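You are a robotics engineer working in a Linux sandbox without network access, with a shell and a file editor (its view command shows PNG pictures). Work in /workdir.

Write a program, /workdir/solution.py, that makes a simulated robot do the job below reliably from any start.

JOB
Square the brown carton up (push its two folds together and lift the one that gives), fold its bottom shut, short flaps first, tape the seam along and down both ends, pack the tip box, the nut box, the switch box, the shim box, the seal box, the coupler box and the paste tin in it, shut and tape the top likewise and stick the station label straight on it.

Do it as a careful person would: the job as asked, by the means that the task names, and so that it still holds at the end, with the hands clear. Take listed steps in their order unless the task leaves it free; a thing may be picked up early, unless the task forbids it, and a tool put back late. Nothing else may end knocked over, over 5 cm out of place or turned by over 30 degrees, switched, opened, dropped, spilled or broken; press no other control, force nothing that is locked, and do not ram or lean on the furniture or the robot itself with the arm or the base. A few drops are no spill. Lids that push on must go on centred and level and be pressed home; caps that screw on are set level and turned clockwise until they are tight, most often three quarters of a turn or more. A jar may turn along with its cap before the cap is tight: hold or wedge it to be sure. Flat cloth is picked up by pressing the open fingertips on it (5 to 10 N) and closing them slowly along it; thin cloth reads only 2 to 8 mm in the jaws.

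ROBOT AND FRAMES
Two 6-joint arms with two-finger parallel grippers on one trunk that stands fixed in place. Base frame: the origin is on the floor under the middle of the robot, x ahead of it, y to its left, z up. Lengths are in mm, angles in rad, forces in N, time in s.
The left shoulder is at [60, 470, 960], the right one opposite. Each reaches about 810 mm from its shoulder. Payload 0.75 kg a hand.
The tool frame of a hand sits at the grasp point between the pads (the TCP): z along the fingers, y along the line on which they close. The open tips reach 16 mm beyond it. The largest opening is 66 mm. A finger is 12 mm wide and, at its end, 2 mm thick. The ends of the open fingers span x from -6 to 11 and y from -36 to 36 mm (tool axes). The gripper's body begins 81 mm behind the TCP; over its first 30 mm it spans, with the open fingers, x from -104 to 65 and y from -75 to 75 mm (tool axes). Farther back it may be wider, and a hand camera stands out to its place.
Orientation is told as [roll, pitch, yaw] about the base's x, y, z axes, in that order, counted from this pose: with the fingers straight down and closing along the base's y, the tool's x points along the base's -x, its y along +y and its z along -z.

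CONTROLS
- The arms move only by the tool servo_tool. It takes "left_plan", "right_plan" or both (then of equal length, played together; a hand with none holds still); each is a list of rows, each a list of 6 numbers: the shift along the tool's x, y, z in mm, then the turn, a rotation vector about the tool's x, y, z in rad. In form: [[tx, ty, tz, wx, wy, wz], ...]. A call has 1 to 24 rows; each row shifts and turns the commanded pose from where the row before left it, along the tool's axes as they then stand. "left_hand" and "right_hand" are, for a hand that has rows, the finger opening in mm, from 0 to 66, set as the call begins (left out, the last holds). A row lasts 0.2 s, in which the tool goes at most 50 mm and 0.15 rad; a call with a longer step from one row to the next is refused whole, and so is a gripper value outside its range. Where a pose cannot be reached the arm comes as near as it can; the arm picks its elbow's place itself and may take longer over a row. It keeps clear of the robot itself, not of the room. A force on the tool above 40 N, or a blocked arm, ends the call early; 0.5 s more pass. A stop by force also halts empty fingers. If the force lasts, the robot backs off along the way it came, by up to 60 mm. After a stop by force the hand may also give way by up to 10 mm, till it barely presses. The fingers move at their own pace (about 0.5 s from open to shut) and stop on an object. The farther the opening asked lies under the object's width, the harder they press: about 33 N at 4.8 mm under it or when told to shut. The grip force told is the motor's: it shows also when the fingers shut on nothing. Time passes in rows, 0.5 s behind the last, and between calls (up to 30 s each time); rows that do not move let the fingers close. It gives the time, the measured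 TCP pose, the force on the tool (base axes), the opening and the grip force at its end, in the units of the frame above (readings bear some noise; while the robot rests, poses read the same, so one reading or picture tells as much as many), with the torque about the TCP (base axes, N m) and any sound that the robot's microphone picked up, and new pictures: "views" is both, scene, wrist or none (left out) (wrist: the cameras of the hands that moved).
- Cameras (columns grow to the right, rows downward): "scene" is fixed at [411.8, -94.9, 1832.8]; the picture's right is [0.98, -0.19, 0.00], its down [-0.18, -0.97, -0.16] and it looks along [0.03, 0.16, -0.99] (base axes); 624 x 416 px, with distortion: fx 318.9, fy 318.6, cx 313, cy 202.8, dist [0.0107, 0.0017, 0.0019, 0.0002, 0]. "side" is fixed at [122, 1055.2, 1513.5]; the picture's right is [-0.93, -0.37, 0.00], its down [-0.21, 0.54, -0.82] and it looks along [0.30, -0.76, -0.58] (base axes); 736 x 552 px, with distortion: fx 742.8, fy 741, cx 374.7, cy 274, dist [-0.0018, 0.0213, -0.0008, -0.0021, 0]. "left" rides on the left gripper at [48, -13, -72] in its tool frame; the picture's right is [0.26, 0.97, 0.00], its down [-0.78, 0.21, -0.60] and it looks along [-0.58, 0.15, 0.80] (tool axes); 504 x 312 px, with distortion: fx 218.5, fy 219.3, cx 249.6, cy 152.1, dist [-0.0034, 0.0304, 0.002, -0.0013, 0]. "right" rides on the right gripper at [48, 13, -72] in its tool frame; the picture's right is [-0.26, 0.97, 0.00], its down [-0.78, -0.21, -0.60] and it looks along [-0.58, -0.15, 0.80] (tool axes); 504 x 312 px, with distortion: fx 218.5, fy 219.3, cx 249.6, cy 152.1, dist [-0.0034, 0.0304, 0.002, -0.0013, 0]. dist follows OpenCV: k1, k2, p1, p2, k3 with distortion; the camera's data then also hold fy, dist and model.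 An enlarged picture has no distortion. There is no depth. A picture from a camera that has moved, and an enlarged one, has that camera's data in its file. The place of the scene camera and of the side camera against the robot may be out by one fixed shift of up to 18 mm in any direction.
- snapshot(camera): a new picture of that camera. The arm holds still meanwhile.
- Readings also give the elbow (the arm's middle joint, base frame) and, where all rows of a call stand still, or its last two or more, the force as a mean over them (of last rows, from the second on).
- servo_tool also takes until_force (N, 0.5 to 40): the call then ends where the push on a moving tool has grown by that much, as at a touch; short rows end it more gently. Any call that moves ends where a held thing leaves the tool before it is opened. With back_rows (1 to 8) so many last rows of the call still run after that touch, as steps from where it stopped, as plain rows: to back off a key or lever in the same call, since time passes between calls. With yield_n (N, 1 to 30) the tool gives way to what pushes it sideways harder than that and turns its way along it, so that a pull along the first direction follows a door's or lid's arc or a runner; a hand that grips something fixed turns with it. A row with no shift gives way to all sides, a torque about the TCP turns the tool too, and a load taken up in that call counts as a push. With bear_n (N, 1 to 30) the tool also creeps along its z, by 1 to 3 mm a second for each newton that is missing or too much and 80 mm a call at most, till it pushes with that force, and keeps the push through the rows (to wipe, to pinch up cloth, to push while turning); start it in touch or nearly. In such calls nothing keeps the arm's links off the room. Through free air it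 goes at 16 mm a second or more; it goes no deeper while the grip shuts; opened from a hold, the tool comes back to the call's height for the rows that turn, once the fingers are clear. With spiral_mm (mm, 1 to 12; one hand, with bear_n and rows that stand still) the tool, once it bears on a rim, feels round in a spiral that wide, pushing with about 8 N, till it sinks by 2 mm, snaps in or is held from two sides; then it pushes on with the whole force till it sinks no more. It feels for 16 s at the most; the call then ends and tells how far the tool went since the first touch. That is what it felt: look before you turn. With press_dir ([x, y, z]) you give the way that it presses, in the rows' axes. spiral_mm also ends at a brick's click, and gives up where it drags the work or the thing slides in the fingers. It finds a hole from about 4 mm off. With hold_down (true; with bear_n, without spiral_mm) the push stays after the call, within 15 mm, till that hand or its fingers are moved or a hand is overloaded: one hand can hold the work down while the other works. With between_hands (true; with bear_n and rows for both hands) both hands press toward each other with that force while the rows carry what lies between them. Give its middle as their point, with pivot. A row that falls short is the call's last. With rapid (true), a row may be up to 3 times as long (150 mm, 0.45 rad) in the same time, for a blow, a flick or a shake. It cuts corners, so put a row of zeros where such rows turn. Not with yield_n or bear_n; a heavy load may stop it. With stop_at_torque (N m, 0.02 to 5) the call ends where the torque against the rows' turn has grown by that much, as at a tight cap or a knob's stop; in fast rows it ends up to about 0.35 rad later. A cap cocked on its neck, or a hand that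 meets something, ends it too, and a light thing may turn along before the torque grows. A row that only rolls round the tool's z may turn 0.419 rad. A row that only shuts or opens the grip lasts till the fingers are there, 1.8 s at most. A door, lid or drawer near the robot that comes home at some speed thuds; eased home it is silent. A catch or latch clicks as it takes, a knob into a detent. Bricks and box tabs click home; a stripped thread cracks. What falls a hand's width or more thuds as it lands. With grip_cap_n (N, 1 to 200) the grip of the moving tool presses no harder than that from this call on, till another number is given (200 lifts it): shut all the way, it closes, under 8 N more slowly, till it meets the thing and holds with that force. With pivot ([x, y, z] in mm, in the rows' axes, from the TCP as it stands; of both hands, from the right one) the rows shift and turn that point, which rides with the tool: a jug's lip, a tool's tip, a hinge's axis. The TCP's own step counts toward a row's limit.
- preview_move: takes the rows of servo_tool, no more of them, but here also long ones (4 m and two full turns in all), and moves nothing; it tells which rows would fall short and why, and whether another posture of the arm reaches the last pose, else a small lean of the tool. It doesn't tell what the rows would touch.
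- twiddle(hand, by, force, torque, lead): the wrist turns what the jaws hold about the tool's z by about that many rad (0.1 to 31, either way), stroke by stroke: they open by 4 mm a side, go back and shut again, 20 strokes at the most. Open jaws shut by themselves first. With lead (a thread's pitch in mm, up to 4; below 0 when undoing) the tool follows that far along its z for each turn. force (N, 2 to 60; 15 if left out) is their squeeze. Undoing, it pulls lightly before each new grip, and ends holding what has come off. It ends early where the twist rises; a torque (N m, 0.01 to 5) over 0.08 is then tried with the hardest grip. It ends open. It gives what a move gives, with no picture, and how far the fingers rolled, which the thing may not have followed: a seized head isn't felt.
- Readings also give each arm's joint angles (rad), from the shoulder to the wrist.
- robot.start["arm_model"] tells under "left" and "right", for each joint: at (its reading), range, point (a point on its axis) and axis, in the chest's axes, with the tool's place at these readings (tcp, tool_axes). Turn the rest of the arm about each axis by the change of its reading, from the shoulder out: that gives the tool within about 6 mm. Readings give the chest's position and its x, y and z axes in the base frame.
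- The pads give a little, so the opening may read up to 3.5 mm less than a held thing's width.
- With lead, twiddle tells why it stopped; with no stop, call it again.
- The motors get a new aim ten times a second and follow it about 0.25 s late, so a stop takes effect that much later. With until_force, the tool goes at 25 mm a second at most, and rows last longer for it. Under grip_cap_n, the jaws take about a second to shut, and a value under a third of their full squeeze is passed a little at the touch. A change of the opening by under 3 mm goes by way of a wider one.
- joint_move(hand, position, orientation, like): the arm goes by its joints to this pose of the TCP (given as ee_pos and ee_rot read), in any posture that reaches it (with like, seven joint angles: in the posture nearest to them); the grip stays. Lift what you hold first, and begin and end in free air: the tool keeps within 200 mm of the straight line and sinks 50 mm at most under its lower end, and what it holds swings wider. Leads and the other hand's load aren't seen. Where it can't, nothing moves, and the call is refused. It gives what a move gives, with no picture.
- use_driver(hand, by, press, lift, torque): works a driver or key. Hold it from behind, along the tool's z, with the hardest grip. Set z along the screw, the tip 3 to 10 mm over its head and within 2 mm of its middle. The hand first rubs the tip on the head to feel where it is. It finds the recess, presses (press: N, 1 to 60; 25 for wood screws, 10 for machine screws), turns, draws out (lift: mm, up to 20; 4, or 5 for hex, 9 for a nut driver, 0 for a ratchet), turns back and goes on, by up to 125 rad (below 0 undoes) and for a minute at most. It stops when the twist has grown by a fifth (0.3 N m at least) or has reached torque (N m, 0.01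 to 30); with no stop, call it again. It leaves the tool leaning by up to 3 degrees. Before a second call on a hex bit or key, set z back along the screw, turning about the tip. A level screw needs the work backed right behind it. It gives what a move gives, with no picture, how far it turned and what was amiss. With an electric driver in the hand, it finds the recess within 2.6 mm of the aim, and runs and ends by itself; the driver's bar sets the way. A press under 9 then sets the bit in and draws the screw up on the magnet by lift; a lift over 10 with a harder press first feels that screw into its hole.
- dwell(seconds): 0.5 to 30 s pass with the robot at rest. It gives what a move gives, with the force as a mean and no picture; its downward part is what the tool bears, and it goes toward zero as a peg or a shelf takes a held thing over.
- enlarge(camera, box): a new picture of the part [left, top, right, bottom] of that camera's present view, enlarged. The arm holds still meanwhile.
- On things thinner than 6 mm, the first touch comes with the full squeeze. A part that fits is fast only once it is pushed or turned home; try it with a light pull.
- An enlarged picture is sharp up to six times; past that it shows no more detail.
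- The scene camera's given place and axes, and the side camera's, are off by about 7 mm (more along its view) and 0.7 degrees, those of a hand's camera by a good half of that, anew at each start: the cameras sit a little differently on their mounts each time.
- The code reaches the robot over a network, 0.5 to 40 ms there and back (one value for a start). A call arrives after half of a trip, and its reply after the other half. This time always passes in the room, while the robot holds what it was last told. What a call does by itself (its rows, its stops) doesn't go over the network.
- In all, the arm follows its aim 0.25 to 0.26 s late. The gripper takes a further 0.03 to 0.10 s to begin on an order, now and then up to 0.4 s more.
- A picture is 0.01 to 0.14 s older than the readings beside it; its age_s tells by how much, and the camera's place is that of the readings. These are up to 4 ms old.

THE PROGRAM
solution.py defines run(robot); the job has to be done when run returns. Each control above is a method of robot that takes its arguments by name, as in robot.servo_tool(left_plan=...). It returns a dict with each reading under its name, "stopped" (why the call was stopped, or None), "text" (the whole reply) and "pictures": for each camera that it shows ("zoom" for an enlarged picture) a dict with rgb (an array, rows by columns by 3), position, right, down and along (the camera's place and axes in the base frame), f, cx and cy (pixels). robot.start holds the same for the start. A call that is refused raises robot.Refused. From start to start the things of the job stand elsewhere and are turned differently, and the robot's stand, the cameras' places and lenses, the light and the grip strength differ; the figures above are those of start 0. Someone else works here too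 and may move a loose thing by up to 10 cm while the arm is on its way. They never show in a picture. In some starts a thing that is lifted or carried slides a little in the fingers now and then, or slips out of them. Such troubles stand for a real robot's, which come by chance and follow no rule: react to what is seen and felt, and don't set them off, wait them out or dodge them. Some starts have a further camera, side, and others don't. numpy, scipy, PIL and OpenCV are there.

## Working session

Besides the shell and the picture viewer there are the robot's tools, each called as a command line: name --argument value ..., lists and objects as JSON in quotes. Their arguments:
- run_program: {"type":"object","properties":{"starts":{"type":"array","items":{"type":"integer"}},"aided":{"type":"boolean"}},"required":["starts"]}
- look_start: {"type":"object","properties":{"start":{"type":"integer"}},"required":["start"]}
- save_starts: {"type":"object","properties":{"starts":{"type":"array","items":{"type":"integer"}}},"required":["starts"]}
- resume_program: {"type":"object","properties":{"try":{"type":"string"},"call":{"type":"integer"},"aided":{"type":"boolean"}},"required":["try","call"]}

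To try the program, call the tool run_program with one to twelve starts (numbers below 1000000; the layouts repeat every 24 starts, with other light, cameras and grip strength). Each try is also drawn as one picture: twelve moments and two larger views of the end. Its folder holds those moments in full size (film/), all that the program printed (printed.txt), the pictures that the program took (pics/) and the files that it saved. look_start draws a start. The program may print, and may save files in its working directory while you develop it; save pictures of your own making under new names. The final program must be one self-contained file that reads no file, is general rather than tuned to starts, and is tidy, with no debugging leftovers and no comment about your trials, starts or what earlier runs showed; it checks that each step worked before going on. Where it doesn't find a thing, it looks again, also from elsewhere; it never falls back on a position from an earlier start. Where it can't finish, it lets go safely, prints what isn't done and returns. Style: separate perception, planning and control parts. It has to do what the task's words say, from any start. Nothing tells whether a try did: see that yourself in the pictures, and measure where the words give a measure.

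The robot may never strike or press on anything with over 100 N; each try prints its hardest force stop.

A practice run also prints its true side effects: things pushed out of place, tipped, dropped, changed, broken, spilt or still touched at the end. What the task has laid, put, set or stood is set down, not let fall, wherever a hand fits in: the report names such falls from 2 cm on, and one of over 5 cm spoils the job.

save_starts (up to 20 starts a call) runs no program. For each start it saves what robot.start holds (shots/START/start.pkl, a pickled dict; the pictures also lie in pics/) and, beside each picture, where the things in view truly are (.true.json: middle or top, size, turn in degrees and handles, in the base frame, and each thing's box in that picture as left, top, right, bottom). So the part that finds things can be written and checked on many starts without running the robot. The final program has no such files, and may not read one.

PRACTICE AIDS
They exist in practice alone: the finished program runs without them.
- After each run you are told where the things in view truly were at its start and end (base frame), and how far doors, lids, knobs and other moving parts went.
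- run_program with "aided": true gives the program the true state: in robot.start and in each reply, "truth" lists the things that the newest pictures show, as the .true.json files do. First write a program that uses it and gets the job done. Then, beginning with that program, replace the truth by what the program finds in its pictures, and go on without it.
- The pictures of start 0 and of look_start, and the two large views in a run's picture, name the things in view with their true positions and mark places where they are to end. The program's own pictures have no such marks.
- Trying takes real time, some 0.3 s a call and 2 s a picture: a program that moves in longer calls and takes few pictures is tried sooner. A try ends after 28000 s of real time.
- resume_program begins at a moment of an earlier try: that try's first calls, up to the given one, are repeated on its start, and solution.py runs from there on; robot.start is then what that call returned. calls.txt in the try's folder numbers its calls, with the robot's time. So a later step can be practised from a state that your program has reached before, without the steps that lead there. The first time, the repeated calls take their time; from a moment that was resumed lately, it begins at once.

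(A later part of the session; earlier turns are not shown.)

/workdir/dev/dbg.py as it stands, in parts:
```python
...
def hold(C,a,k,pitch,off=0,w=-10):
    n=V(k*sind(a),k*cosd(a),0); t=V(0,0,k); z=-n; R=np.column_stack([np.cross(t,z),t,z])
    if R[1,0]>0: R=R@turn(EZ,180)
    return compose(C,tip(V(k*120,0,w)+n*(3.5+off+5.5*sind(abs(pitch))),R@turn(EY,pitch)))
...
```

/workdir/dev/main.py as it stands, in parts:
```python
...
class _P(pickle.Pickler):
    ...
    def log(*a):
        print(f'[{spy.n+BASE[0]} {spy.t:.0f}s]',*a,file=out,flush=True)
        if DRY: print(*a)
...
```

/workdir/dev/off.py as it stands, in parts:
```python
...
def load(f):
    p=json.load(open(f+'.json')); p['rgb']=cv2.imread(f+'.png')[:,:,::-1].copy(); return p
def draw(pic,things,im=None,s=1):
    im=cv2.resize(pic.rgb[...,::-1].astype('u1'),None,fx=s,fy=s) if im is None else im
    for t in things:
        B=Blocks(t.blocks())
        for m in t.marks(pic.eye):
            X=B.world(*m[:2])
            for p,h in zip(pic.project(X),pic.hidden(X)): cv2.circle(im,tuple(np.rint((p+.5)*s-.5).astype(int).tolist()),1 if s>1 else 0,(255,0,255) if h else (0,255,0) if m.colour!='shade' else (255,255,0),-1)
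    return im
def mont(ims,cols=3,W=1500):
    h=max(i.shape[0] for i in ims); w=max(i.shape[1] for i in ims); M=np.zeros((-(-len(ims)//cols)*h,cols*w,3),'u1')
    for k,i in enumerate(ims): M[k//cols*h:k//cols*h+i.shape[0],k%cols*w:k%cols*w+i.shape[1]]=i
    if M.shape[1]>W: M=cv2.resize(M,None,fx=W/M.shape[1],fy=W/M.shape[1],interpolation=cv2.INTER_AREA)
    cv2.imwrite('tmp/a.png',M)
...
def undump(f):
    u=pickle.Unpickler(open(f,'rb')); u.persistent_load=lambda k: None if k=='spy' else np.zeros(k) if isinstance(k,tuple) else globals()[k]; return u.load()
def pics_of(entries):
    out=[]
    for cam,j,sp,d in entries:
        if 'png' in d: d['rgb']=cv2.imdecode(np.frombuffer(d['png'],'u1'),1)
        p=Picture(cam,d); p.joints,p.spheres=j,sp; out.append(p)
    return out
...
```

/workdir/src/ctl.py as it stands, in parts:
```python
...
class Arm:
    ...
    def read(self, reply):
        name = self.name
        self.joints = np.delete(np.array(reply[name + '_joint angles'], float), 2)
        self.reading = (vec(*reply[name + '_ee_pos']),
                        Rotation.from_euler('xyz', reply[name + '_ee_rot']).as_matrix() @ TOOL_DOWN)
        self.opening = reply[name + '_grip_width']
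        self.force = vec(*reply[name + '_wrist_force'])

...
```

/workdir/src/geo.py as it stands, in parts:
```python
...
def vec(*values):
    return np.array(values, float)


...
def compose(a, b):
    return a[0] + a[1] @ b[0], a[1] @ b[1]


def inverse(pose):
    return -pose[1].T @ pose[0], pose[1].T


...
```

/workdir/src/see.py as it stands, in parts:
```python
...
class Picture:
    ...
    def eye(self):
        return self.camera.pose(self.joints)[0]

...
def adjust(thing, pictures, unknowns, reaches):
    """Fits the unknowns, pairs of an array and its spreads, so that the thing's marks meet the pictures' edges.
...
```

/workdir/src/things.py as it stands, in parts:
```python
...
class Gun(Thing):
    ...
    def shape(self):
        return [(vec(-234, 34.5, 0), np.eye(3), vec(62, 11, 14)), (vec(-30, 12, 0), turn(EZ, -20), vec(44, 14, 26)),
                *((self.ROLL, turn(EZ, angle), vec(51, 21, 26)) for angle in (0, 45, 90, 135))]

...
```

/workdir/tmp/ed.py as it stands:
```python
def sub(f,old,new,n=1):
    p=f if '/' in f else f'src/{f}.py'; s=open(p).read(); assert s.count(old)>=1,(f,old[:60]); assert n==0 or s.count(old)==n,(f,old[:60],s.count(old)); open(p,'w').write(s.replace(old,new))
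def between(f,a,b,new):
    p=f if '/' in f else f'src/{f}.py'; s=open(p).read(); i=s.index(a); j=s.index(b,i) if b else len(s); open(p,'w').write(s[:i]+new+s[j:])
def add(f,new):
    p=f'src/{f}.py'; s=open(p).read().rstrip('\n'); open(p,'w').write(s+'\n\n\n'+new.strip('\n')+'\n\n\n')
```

View /workdir/start0/pics/000_side.png

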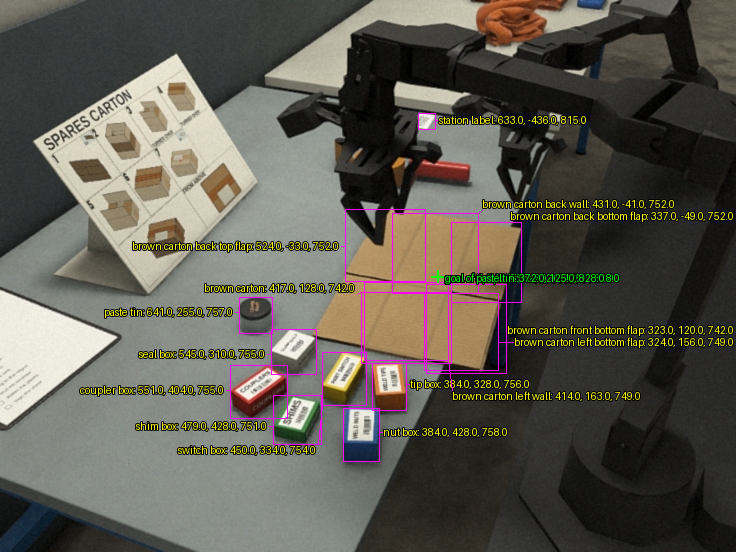

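```bash
cd /workdir && ./dl 049_start13 188 260 230; cat dev/h1.py; cat dev/e11.py | head -80
```

```text
[190 283s] mv l [317 -47 935] give [0 -2 1] F [1 -5 21] g52 C [382 -71 158 92 0 -2 90 90 90 90]
[191 285s] mv l [317 -47 935] give [0 -2 2] F [1 -3 31] g52 C [382 -71 158 92 0 -2 90 90 90 90]
[191 285s] STEP 6 fetching the tape gun
[191 285s] plan right 0.82 ('pick_gun', {'askew': 0}, ([0.7, 0.2, 2.5, -2.2, 0.6, 0.5])) 0.0s slack 0.52 q3@3/6 step 0.11 room (8, 2, 'sph44@[235 -307 765]')
[192 286s] mv r [366 -151 1027] give [2 1 3] F [4 2 -2] g50 C [382 -71 158 92 0 -2 90 90 90 90]
[194 290s] see tape gun True 0.86 30 [574.8 -326.4 4.9] ERR [-2.5 1.8 0.1]
[195 292s] mv r [393 -308 765] give [-1 -1 -1] F [-2 -2 5] g50 C [382 -71 158 92 0 -1 90 90 90 _]
[196 294s] mv r [394 -307 766] give [-1 0 0] F [-4 -3 4] g22 C [382 -71 158 92 0 -1 90 90 90 _]
[197 296s] mv r [412 -305 834] give [0 1 -2] F [-1 0 -12] g22 C [382 -71 158 92 0 -1 90 90 90 _]
[197 296s] roller [294.7 -156.7 -91.9] tilt -89 cant 57.3 skew 0.2 hold [-181.5 34.8 -3.7] 37.7 Fw 0.5
[197 296s] plan right 0.93 ('carry_gun', {'height': 1215, 'swerve': 50}, ([0.4, 0.3, 2 , 0 , 1.4, -2.5])) 0.1s slack 0.49 q3@25/26 step 0.09 room (13, 7, 'sph51@[477 -214 851]')
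[201 307s] mv r [557 -151 1053] give [2 1 0] F [-14 -6 -9] g22 C [382 -71 158 92 0 -1 90 90 90 _]
[201 307s] roller [-159.6 7.9 -56] tilt -1 cant 0.3 skew 0.3 hold [-180.8 30.2 -1.3] 37.6 Fw 0.4
[202 308s] STEP 7 taping the bottom
[205 308s] hold True 0.40 29 [-187.2 35.4 0.7 37 0.5] true [-180.8 30.2 -1.3] 37.6 roller err [6.6 -3.8 -4.2]
[206 310s] mv r [534 -141 1059] give [0 0 -2] F [16 7 0] g22 C [382 -71 158 92 0 -1 90 90 90 _]
[206 310s] roller [-132.7 4.4 -48.6] tilt -1 cant -1.1 skew 1.7 hold [-179.6 31.1 -1.8] 37.4 Fw 0.3
[207 312s] !! ['heard: rip']
[207 312s] mv r [528 -134 1058] give [-4 4 -3] F [18 6 -1] g22 C [382 -71 158 92 0 -1 90 90 90 _]
[207 312s] roller [-132.9 2.7 -52.1] tilt 1 cant 0.9 skew -1.5 hold [-181 30.8 -1.3] 37.7 Fw 5.1
[208 314s] !! ['heard: rip, rip']
[208 314s] mv r [506 -120 1121] give [-13 17 5] F [4 0 -5] g22 C [382 -71 158 92 0 -1 90 90 90 _]
[208 314s] roller [-121.4 -6.2 9.7] tilt 6 cant -1.9 skew -3.1 hold [-180.2 30.5 -1] 37.4 Fw 3.4
[209 316s] mv r [504 -129 1136] give [-1 0 -4] F [9 5 -3] g22 C [382 -70 158 92 0 -1 90 90 90 _]
[209 316s] roller [-137.4 6 24.1] tilt 10 cant -1.1 skew 0.4 hold [-180.3 30.5 -1.4] 37.4 Fw 0.7
[210 317s] mv r [477 -117 1129] give [-1 2 -3] F [12 9 3] g22 C [382 -70 158 92 0 -1 90 90 90 _]
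[210 317s] roller [-112.3 3.8 16.5] tilt 12 cant -1.1 skew 0.5 hold [-181 31 0.5] 37.8 Fw 0.6
[211 319s] mv r [475 -118 1123] give [-4 -2 -6] F [3 2 0] g22 C [382 -70 158 92 0 -1 90 90 90 _]
[211 319s] roller [-112.3 6.7 12.3] tilt 12 cant 0.9 skew 1.4 hold [-179.9 31.3 0.6] 37.4 Fw 0.6
[212 322s] !! ['heard: rip']
[212 322s] mv r [401 -86 1120] give [-1 -3 -8] F [8 6 0] g22 C [382 -70 158 92 0 -1 90 90 90 _]
[212 322s] roller [6.6 7.6 11.1] tilt 0 cant 0.1 skew 1.6 hold [-180.1 30.4 0.6] 37.7 Fw 0.9
[213 324s] mv l [274 -26 969] give [0 -1 -2] F [1 -10 -3] g52 C [382 -71 158 92 0 -1 90 90 90 _]
[213 324s] plan left 0.98 ('hold_far', {'toward': 115, 'pitch': 50}, ([0.8, 0.4, 1.4, 0.6, 0.9, -1])) 0.0s slack 0.75 q2@3/4 step 0.04 room (19, 1, 'sph13@[356 16 957]')
[217 330s] mv l [394 -9 934] give [0 0 1] F [0 2 5] g52 C [383 -69 158 92 0 -2 90 90 90 90]
[218 332s] mv l [393 -10 935] give [0 -1 3] F [2 -2 12] g52 C [383 -70 158 92 0 -2 90 90 90 90]
[219 334s] mv l [394 -9 934] give [1 0 3] F [8 -8 23] g52 C [383 -68 158 92 0 -2 90 90 90 90]
[220 338s] !! ['heard: rip, rip']
[221 341s] !! ['heard: rip']
[221 341s] mv r [195 -1 1105] give [-7 -1 -11] F [1 -7 -6] g22 C [383 -68 158 92 0 -2 90 90 90 90]
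[221 341s] roller [123.7 11.2 9.3] tilt 34 cant 0.1 skew 0.0 hold [-180.9 31.7 -1.3] 37.5 Fw 1.4
[222 343s] mv r [163 14 1099] give [-5 2 -7] F [2 -10 -7] g22 C [383 -68 158 92 0 -2 90 90 90 90]
[222 343s] roller [139.5 6.9 14.4] tilt 41 cant -1.1 skew 0.1 hold [-180.7 30.2 -1] 37.4 Fw 1.6
[223 344s] mv r [154 18 1074] give [2 -2 -3] F [-1 0 -1] g22 C [383 -68 158 92 0 -2 90 90 90 90]
[223 344s] roller [137.2 7.3 -3.5] tilt 46 cant -1.0 skew 0.4 hold [-181.1 31.7 -1] 37.2 Fw 0.5
[224 346s] mv r [161 16 1072] give [7 -4 -6] F [-6 10 -3] g22 C [383 -67 158 92 0 -2 90 90 90 90]
[224 346s] roller [137.7 7.9 -10.7] tilt 43 cant -2.0 skew 2.8 hold [-180.7 30.9 0.9] 37.6 Fw -3.9
[225 348s] !! ['heard: snap, rip']
[225 348s] mv r [163 15 1027] give [8 -6 -4] F [-4 -2 -3] g22 C [383 -67 158 92 0 -2 90 90 90 90]
[225 348s] roller [137 7 -56.3] tilt 42 cant -2.1 skew 2.2 hold [-181.1 31.3 -1.4] 36.9 Fw -4.5
[226 349s] mv r [138 26 1032] give [-4 2 -2] F [1 -8 -6] g22 C [383 -67 158 92 0 -2 90 90 90 90]
[226 349s] roller [169.4 4.9 -54.1] tilt 40 cant -1.1 skew -1.0 hold [-180.2 30.6 -1.9] 36.8 Fw 0.3
[227 353s] !! ['heard: snap']
[227 353s] mv r [187 4 1159] give [-2 4 5] F [0 2 -8] g22 C [383 -67 158 92 0 -2 90 90 90 90]
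[227 353s] roller [218.6 3.5 49.2] tilt 7 cant -2.1 skew 0.1 hold [-178.9 30.9 -1] 37.1 Fw 0.4
[228 355s] mv l [392 28 1020] give [1 -1 0] F [2 -2 -4] g52 C [384 -66 158 92 0 -2 90 90 90 90]
[230 362s] mv r [557 -151 1065] give [0 0 -1] F [-14 -5 -9] g22 C [384 -66 158 92 0 -2 90 _ 90 90]
[230 362s] roller [-151.3 7.1 -41.4] tilt -3 cant -2.0 skew 0.8 hold [-180.4 31 -1.1] 36.7 Fw 0.1
[233 363s] STEP 8 putting the gun back
[233 363s] plan right 0.93 ('carry_gun', {'height': 1215, 'swerve': 0}, ([0.5, 0.2, 2 , 0 , 1.4, -2.3])) 0.0s slack 0.46 q3@25/26 step 0.08 room (9, 7, 'sph51@[475 -211 856]')
[235 370s] mv r [296 -320 999] give [-2 -1 -1] F [6 4 -2] g22 C [382 -65 158 90 0 -2 _ 90 90 90]
[235 370s] roller [124.2 -304 -76.8] tilt -33 cant 31.2 skew 47.9 hold [-181.9 33.8 -7.6] 35.3 Fw 1.4
[235 370s] plan right 0.98 ('pick_gun', {'askew': 0}, ([0.7, 0.2, 2.6, -2.2, 0.6, 0.5])) 0.0s slack 0.50 q3@3/4 step 0.14 room (19, 1, 'sph46@[216 -309 806]')
[238 375s] mv r [387 -305 807] give [2 2 4] F [1 2 3] g0 C [384 -66 158 92 0 -2 _ _ 90 90]
[238 375s] roller [268 -172.8 -152.5] tilt -92 cant 57.3 skew -2.0 hold [-164.8 71.3 37.4] 39.5 Fw 0.4
[239 376s] !! ['stopped in row 3 (right hand): the held thing left the tool; the commanded pose is now the measured one']
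[239 376s] mv r [386 -306 798] give [0 0 0] F [1 1 -8] g0 C [384 -66 158 92 0 -2 _ _ 90 90]
[239 376s] roller [268.7 -171.6 -159.4] tilt -90 cant 57.3 skew 0.0 hold [-167.6 71.6 28.9] 37.7 Fw 0.5
[239 376s] Traceback (most recent call last):
 File "solution.py", line 1733, in run
 log('STEP',i,name); job.attempt(step) if hasattr(job,'attempt') and RETRY else step()
 ~~~~^^
 File "solution.py", line 1522, in return_gun
 rig.go(right, lay(0), speed=30)
 ~~~~~~^^^^^^^^^^^^^^^^^^^^^^^^^
 File "solution.py", line 319, in go
 self.move(**{arm.name: poses}, **options)
 ~~~~~~~~~^^^^^^^^^^^^^^^^^^^^^^^^^^^^^^^^
 File "solution.py", line 1707, in mv
 try: _go(s,left,right,*a,**k)
 ~~~^^^^^^^^^^^^^^^^^^^^^
 File "solution.py", line 303, in move
 self.check(self.note(self.robot.servo_tool(**plans, **options)))
 ~~~~~~~~~~^^^^^^^^^^^^^^^^^^^^^^^^^^^^^^^^^^^^^^^^^^^^^^^^^^^^^^
 File "solution.py", line 268, in check
 raise Failed(f"a move ended early ({reply['stopped'] or 'out of reach'})")
<run_path>.Failed: a move ended early (stopped in row 3 (right hand): the held thing left the tool; the commanded pose is now the measured one)

def upgrade(job): job.rig.bear(job.left,24)
def after(name,job,spy):
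    if 'taping' in name or 'back' in name: spy.zoom(job.carton.pose[0]+EZ*40,190)
def fork(H,a,press=0,back=0):
    "jaws upright round the rising fold"
    down=np.interp(a,[0,30,60,90,140],[65,50,38,45,62]); R=aim(90,down,90)
    F=H+V(0,-cosd(a),sind(a))*(170-press)
    lo=R@V(0,-20,16); hi=R@V(0,20,16)
    if lo[2]>hi[2]: lo,hi=hi,lo
    n1=V(0,-sind(a),-cosd(a)); d1=V(0,cosd(a),-sind(a))
    s=min(np.interp(a,[0,20,60,70],[6,12,20,60]),((hi-lo)[2]+3.5*n1[2]-3.5)/max(sind(a),0.1))
    return (F+d1*s+n1*3.5-lo-R[:,2]*back,R)
def expA(robot):
    r=Rob(robot)
    RL=aim(90,107); H=V(413,-15,743.5)
    r.jump('left',tip([413,240,800],RL))
    f0=fork(H,0)
    r.jump('right',(f0[0]+V(0,-20,60),f0[1]),[fork(H,a) for a in range(0,141,10)])
    r.cmd={h:r.pose(h) for h in r.cmd}
    r.move(left=tip([413,238,746],RL),right=(f0[0]+V(0,-20,4),f0[1]),left_hand=50,right_hand=40,step=15)
    r.move(left=tip([413,222,744],RL),right=(f0[0]+V(0,0,3),f0[1]),step=5)
    r.zoom('side',[413,0,800],200); carton(r)
    r.move(right=[fork(H,a) for a in (5,10,15,20,30)],step=8)
    if carton(r)[2]<15: r.save(); return
    S=[(40,0,17),(50,-10,19),(60,-20,21),(70,-30,23),(75,-35,25)]
    r.move(right=[fork(H+V(0,d,0),a,(a>65)*4) for a,d,l in S],left=[tip([413,230+d,744],aim(90,90+l)) for a,d,l in S],step=10)
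    r.zoom('side',[413,0,800],200); carton(r)
    H=H+V(0,-35,0)
    r.move(left=[tip([413,215,780],RL),tip([413,350,900],RL)]); carton(r)
    for amax in (125,135,145):
        a=carton(r,False)[2]
        if amax>125: r.move(right=fork(H,a,back=25),show=False); r.move(right=fork(H,a,5),step=10,show=False)
        r.move(right=[fork(H,b,5) for b in np.linspace(a,amax,8)],step=12); r.zoom('side',[413,0,800],200); carton(r)
        r.move(right=[fork(H,b,5) for b in np.linspace(amax,90,6)],step=12); carton(r)
        r.move(right=fork(H,90,back=80),step=8,show=False); carton(r)
    r.zoom('side',[413,0,800],200)
    r.save()
def expB(robot):
    r=Rob(robot); rng=np.random.default_rng(1)
    def rnd(h,near=None):
        s=-SG[h]
        for _ in range(2000):
            if near is None:
                p=V(rng.uniform(300,560),s*rng.uniform(130,400),rng.uniform(880,1000))
                az=np.degrees(np.arctan2(*(p-SH[h])[1::-1]))+rng.uniform(-20,20)
                P=(p,aim(az,rng.uniform(65,95),rng.uniform(-40,40)))
            else: P=(near[0]+rng.normal(0,8,3),near[1]@rexp(rng.normal(0,0.03,3)))
            Q=track(h,r.q(h),[P])
            if Q is not None and min(margin(x) for x in Q)>0.15 and np.abs(Q[:,4]).min()>0.25: return P
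    for i in range(14):
        r.move(left=rnd('left'),right=rnd('right'),show=False,views='wrist')
        for k in range(3): r.move(left=rnd('left',r.cmd['left']),right=rnd('right',r.cmd['right']),show=False)
    r.jump('right',rnd('right'))
    r.move(right=r.cmd['right'],still=2)
    for d in (40,-40,-40,40): r.shift('right',[0,0,d])
    r.save()
def expC(robot):
    r=Rob(robot)
    def lab():
        r.zoom('side',r.pose('right')[0]+V(40,0,0),110); t=r.T['station label']; print('    L',t['centre'],t['yaw'],t['tilt'],t['foot_top_z'],t['size'])
    R=aim(0,35,90); p=V(346,-445,815)
    for roll in (90,-90): report('right',[tip(p+V(-20,0,10),aim(0,35,roll)),tip(p+V(15,0,0),aim(0,35,roll))])
    r.jump('right',tip(p+V(-10,0,100),R),[tip(p+V(-25,0,0),R)]); r.cmd={h:r.pose(h) for h in r.cmd}
    r.move(right=tip(p+V(-15,0,-3),R),right_hand=36,views='wrist'); lab()
    r.move(right=tip(p+V(14,0,-3),R),step=10,views='wrist'); lab()
    r.grip('right',0,views='wrist'); lab()
    r.shift('right',[-20,0,5],step=5); lab()
    r.shift('right',[0,0,100],step=15,views='wrist'); lab()
    r.move(right=[tip([350,-100,915],R),tip([350,-100,860],R)],step=25,views='wrist'); lab()
    for z in (820,790,765):
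        r.move(right=tip([350,-100,z],R),step=10); lab()
    r.grip('right',20); lab()
    r.shift('right',[-40,0,10],step=10); lab()
    r.shift('right',[0,0,100],step=15,views='wrist'); lab()
    r.save()
def run(robot):
    {12:expA,13:expB,14:expC}[which(robot)](robot)
```

```bash
cd /workdir && python3 - <<'E'
exec(open('tmp/ed.py').read())
sub('things',"(vec(-234, 34.5, 0), np.eye(3), vec(62, 11, 14))","(vec(-233, 34.5, 0), np.eye(3), vec(65, 12, 14))")
E
cat > tmp/h.py <<'E'
exec(open('dev/off.py').read())
gun,h0,h,E=undump(glob.glob('runs/049_start13/hold*.pkl')[0]); P=pics_of([(*e[:3],load('runs/049_start13/pics/'+f)) for e,f in zip(E,('241_zoom','242_zoom','243_right'))])
for sel in ([1],[2],[1,2]):
    gun.hold[:]=h0; print(sel,adjust(gun,[P[i] for i in sel],[(gun.hold,(8,2,3,5,1))],(30,20,12,6,4,3)),gun.hold,compose(h,inverse(gun.grip))[0])
mont([draw(p,[gun],s=2) for p in P[1:]],2)
E
python3 tmp/h.py; python3 -c "
import json
for t in json.load(open('shots/13/pics/000_scene.true.json')) if isinstance(json.load(open('shots/13/pics/000_scene.true.json')),list) else json.load(open('shots/13/pics/000_scene.true.json'))['things']:
    if 'gun' in t['name'] or 'label' in t['name'] or 'inside' in t['name'] or 'tip box' in t['name']: print(t)
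"
```

```text
[1] (np.float64(0.6), np.int64(18)) [-180.2   35.5    0.2   37.5   -0.2] [ 0.1 -2.  -2.2]
[2] (np.float64(0.6875), np.int64(11)) [-183.2   33.1   -0.3   43.7   -1.1] [ 2.4  3.2 18.2]
[1, 2] (np.float64(0.6444444444444445), np.int64(29)) [-183.7   33.6    0.2   37.4   -2.4] [ 4.6  7.3 -2.5]
{'name': 'tip box', 'centre': [298.0, 305.0, 756.0], 'size': [62.0, 42.0, 32.0], 'yaw': -87.0, 'tilt': 0, 'foot_top_z': [740.0, 772.0], 'box': [227, 109, 254, 140]}
{'name': 'brown carton inside', 'top': [368.0, 105.0, 828.0], 'size': [228.0, 158.0], 'yaw': -90.0}
{'name': 'station label', 'centre': [403.0, -445.0, 815.0], 'size': [76.0, 114.0, 0.0], 'yaw': -90.0, 'tilt': 0, 'foot_top_z': [814.0, 816.0], 'box': [427, 306, 485, 364]}
```

View /workdir/tmp/a.png

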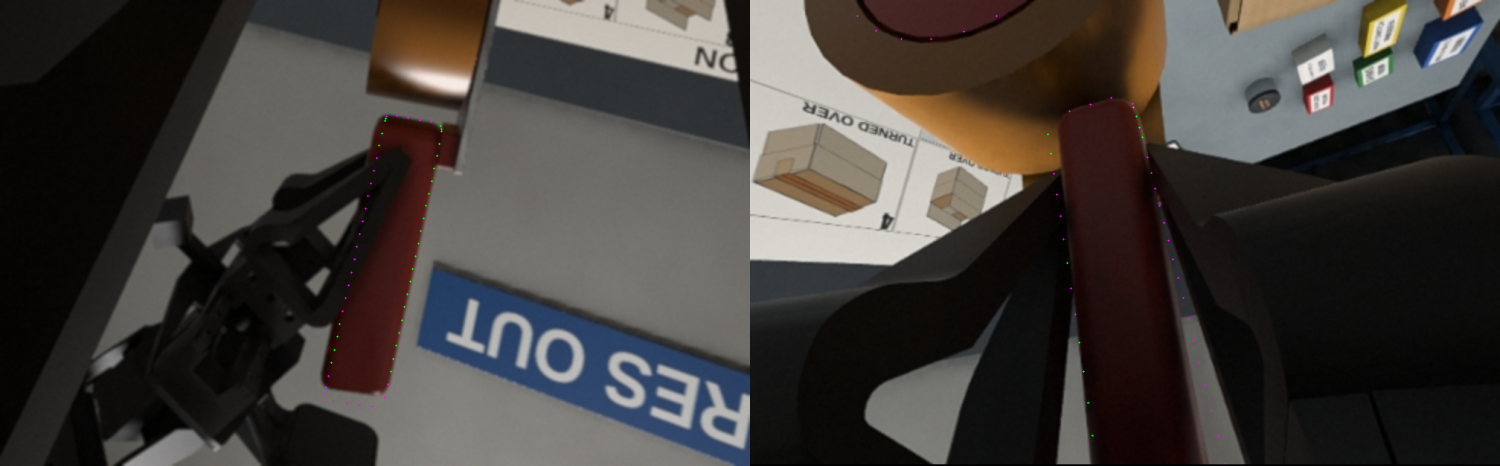

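```bash
cd /workdir && python3 - <<'E'
exec(open('tmp/ed.py').read())
sub('things',"(vec(-233, 34.5, 0), np.eye(3), vec(65, 12, 14))","(vec(-232, 34.5, 0), np.eye(3), vec(64, 12, 14.5))")
E
cat > tmp/h.py <<'E'
exec(open('dev/off.py').read())
gun,h0,h,E=undump(glob.glob('runs/049_start13/hold*.pkl')[0]); P=pics_of([(*e[:3],load('runs/049_start13/pics/'+f)) for e,f in zip(E,('241_zoom','242_zoom','243_right'))])
P[1].spheres=[]
for d in (0,(8,0,0,0,0),(-10,0,3,-4,0),(0,0,-3,5,0)):
    gun.hold[:]=h0+d; print(adjust(gun,[P[1]],[(gun.hold,(8,0,3,5,0))],(30,20,12,6,4,3)),gun.hold,compose(h,inverse(gun.grip))[0])
E
python3 tmp/h.py; python3 - <<'E'
import pickle
L=pickle.load(open('/workdir/runs/049_start13/log.pkl','rb'))
print(L[-3].keys()); print(L[-3]['text'][:1500])
for r in L:
    for t in r.get('truth',[]):
        if 'tape' in t['name'] and 'gun' not in t['name']: print(t)
E
cat runs/049_start13/printed.txt | head; ls runs/049_start13 runs/049_start13/pics
```

```text
(np.float64(0.4642857142857143), np.int64(26)) [-186.2   34.5    0.1   37.1    0. ] [ 5.9 -1.4 -3.4]
(np.float64(0.48214285714285715), np.int64(27)) [-186.2   34.5    0.1   37.1    0. ] [ 5.9 -1.4 -3.5]
(np.float64(0.4642857142857143), np.int64(26)) [-186.2   34.5    0.1   37.     0. ] [ 5.9 -1.4 -3.7]
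(np.float64(0.4642857142857143), np.int64(26)) [-186.2   34.5   -0.    37.1    0. ] [ 5.9 -1.4 -3.1]
dict_keys(['stopped', 'text', '1.78 times; it has an f, cx and cy of its own', 'truth'])
1.78 times; it has an f, cx and cy of its own
FAIL 8 putting the gun back Failed('a move ended early (stopped in row 3 (right hand): the held thing left the tool; the commanded pose is now the measured one)') line ['return_gun:1522', 'go:319', 'mv:1707'] call 239
runs/049_start13:
calls.txt
dev.txt
film
film.png
hold205.pkl
log.pkl
pics
printed.txt
see194.pkl
solution.py
state7.pkl
state8.pkl

runs/049_start13/pics:
226_scene.json
226_scene.png
231_zoom.json
231_zoom.png
241_zoom.json
241_zoom.png
242_zoom.json
242_zoom.png
243_right.json
243_right.png
272_side.json
272_side.png
273_zoom.json
273_zoom.png
282_zoom.json
282_zoom.png
283_scene.json
283_scene.png
284_zoom.json
284_zoom.png
```

```bash
cd /workdir && cat tmp/k.py; python3 - <<'E'
import pickle,numpy as np
L=pickle.load(open('tmp/layouts.pkl','rb'))
for i in range(13):
    l=L[i]; s=''
    for n in ('tip box','nut box','switch box','shim box','coupler box','seal box','paste tin'):
        x,y,a=l[n][:3]; d=np.hypot(x-60,y-470); az=np.degrees(np.arctan2(y-470,x-60)); s+=f'{n[:3]} {x:.0f},{y:.0f} r{d:.0f} a{(a-az+90)%180-90:.0f} | '
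    print(i,s)
E
```

```text
exec(open('dev/off.py').read())
np.set_printoptions(precision=2)
LAY=pickle.load(open('tmp/layouts.pkl','rb'))
def setup(n,up=False):
    L=LAY[n]; g=Gun(); g.state[:]=L['tape gun'][:3]; c=Carton(); x=max(410,L['edge']+115); c.state[:]=x,380-x,145,90,0,0,90,90,90,90
    if up: c.lower[:]=90
    return g,c
A=Arm('right'); B=Arm('left')
0 tip 384,327 r354 a-40 | nut 385,427 r328 a-62 | swi 451,333 r414 a-70 | shi 479,427 r421 a-79 | cou 551,403 r496 a79 | sea 545,309 r511 a-76 | pas 640,254 r619 a21 | 
1 tip 287,334 r265 a-69 | nut 279,430 r222 a-75 | swi 383,351 r344 a-49 | shi 387,443 r328 a-83 | cou 463,432 r405 a-64 | sea 486,292 r462 a-31 | pas 563,383 r510 a10 | 
2 tip 273,320 r261 a-48 | nut 281,404 r231 a-75 | swi 383,298 r366 a-55 | shi 359,401 r307 a-72 | cou 475,447 r415 a83 | sea 475,344 r434 a-70 | pas 553,298 r522 a19 | 
3 tip 386,308 r364 a-70 | nut 398,410 r343 a-84 | swi 475,322 r440 a-70 | shi 487,420 r430 a-58 | cou 583,426 r525 a-73 | sea 559,328 r519 a84 | pas 654,223 r644 a23 | 
4 tip 392,320 r364 a-68 | nut 405,416 r350 a84 | swi 465,306 r437 a-77 | shi 476,423 r419 a-80 | cou 555,400 r500 a-52 | sea 558,285 r531 a-57 | pas 650,223 r639 a22 | 
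5 tip 288,299 r285 a-75 | nut 286,423 r231 a80 | swi 375,305 r355 a-41 | shi 398,400 r345 a-76 | cou 493,425 r435 a67 | sea 469,326 r434 a-62 | pas 550,310 r515 a18 | 
6 tip 300,326 r280 a-29 | nut 307,440 r249 a86 | swi 378,305 r358 a-65 | shi 381,391 r331 a-67 | cou 453,412 r397 a-68 | sea 456,304 r429 a-54 | pas 539,364 r491 a13 | 
7 tip 297,316 r283 a-54 | nut 312,430 r255 a-84 | swi 393,308 r370 a-76 | shi 379,439 r321 a-81 | cou 469,405 r414 a-77 | sea 483,293 r459 a-73 | pas 565,324 r526 a15 | 
8 tip 293,298 r289 a-71 | nut 287,401 r238 a-63 | swi 365,322 r339 a-63 | shi 359,444 r301 a-87 | cou 424,398 r371 a-87 | sea 437,292 r417 a-39 | pas 505,401 r450 a9 | 
9 tip 298,305 r290 a-46 | nut 283,444 r225 a-73 | swi 378,305 r358 a-64 | shi 373,393 r322 a-59 | cou 501,416 r444 a81 | sea 480,328 r444 a90 | pas 562,332 r520 a15 | 
10 tip 308,338 r281 a-64 | nut 302,427 r246 a-88 | swi 394,311 r370 a-61 | shi 378,424 r322 a-75 | cou 482,445 r422 a78 | sea 458,305 r431 a-66 | pas 525,331 r485 a17 | 
11 tip 373,304 r354 a-55 | nut 380,447 r321 a-82 | swi 501,312 r469 a-70 | shi 449,405 r395 a-88 | cou 616,421 r558 a-82 | sea 577,335 r535 a-67 | pas 661,264 r635 a20 | 
12 tip 298,305 r290 a-52 | nut 298,410 r245 a-80 | swi 378,305 r358 a-65 | shi 378,410 r324 a-74 | cou 458,410 r402 a-84 | sea 458,305 r431 a-65 | pas 538,330 r498 a-74 | 
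```

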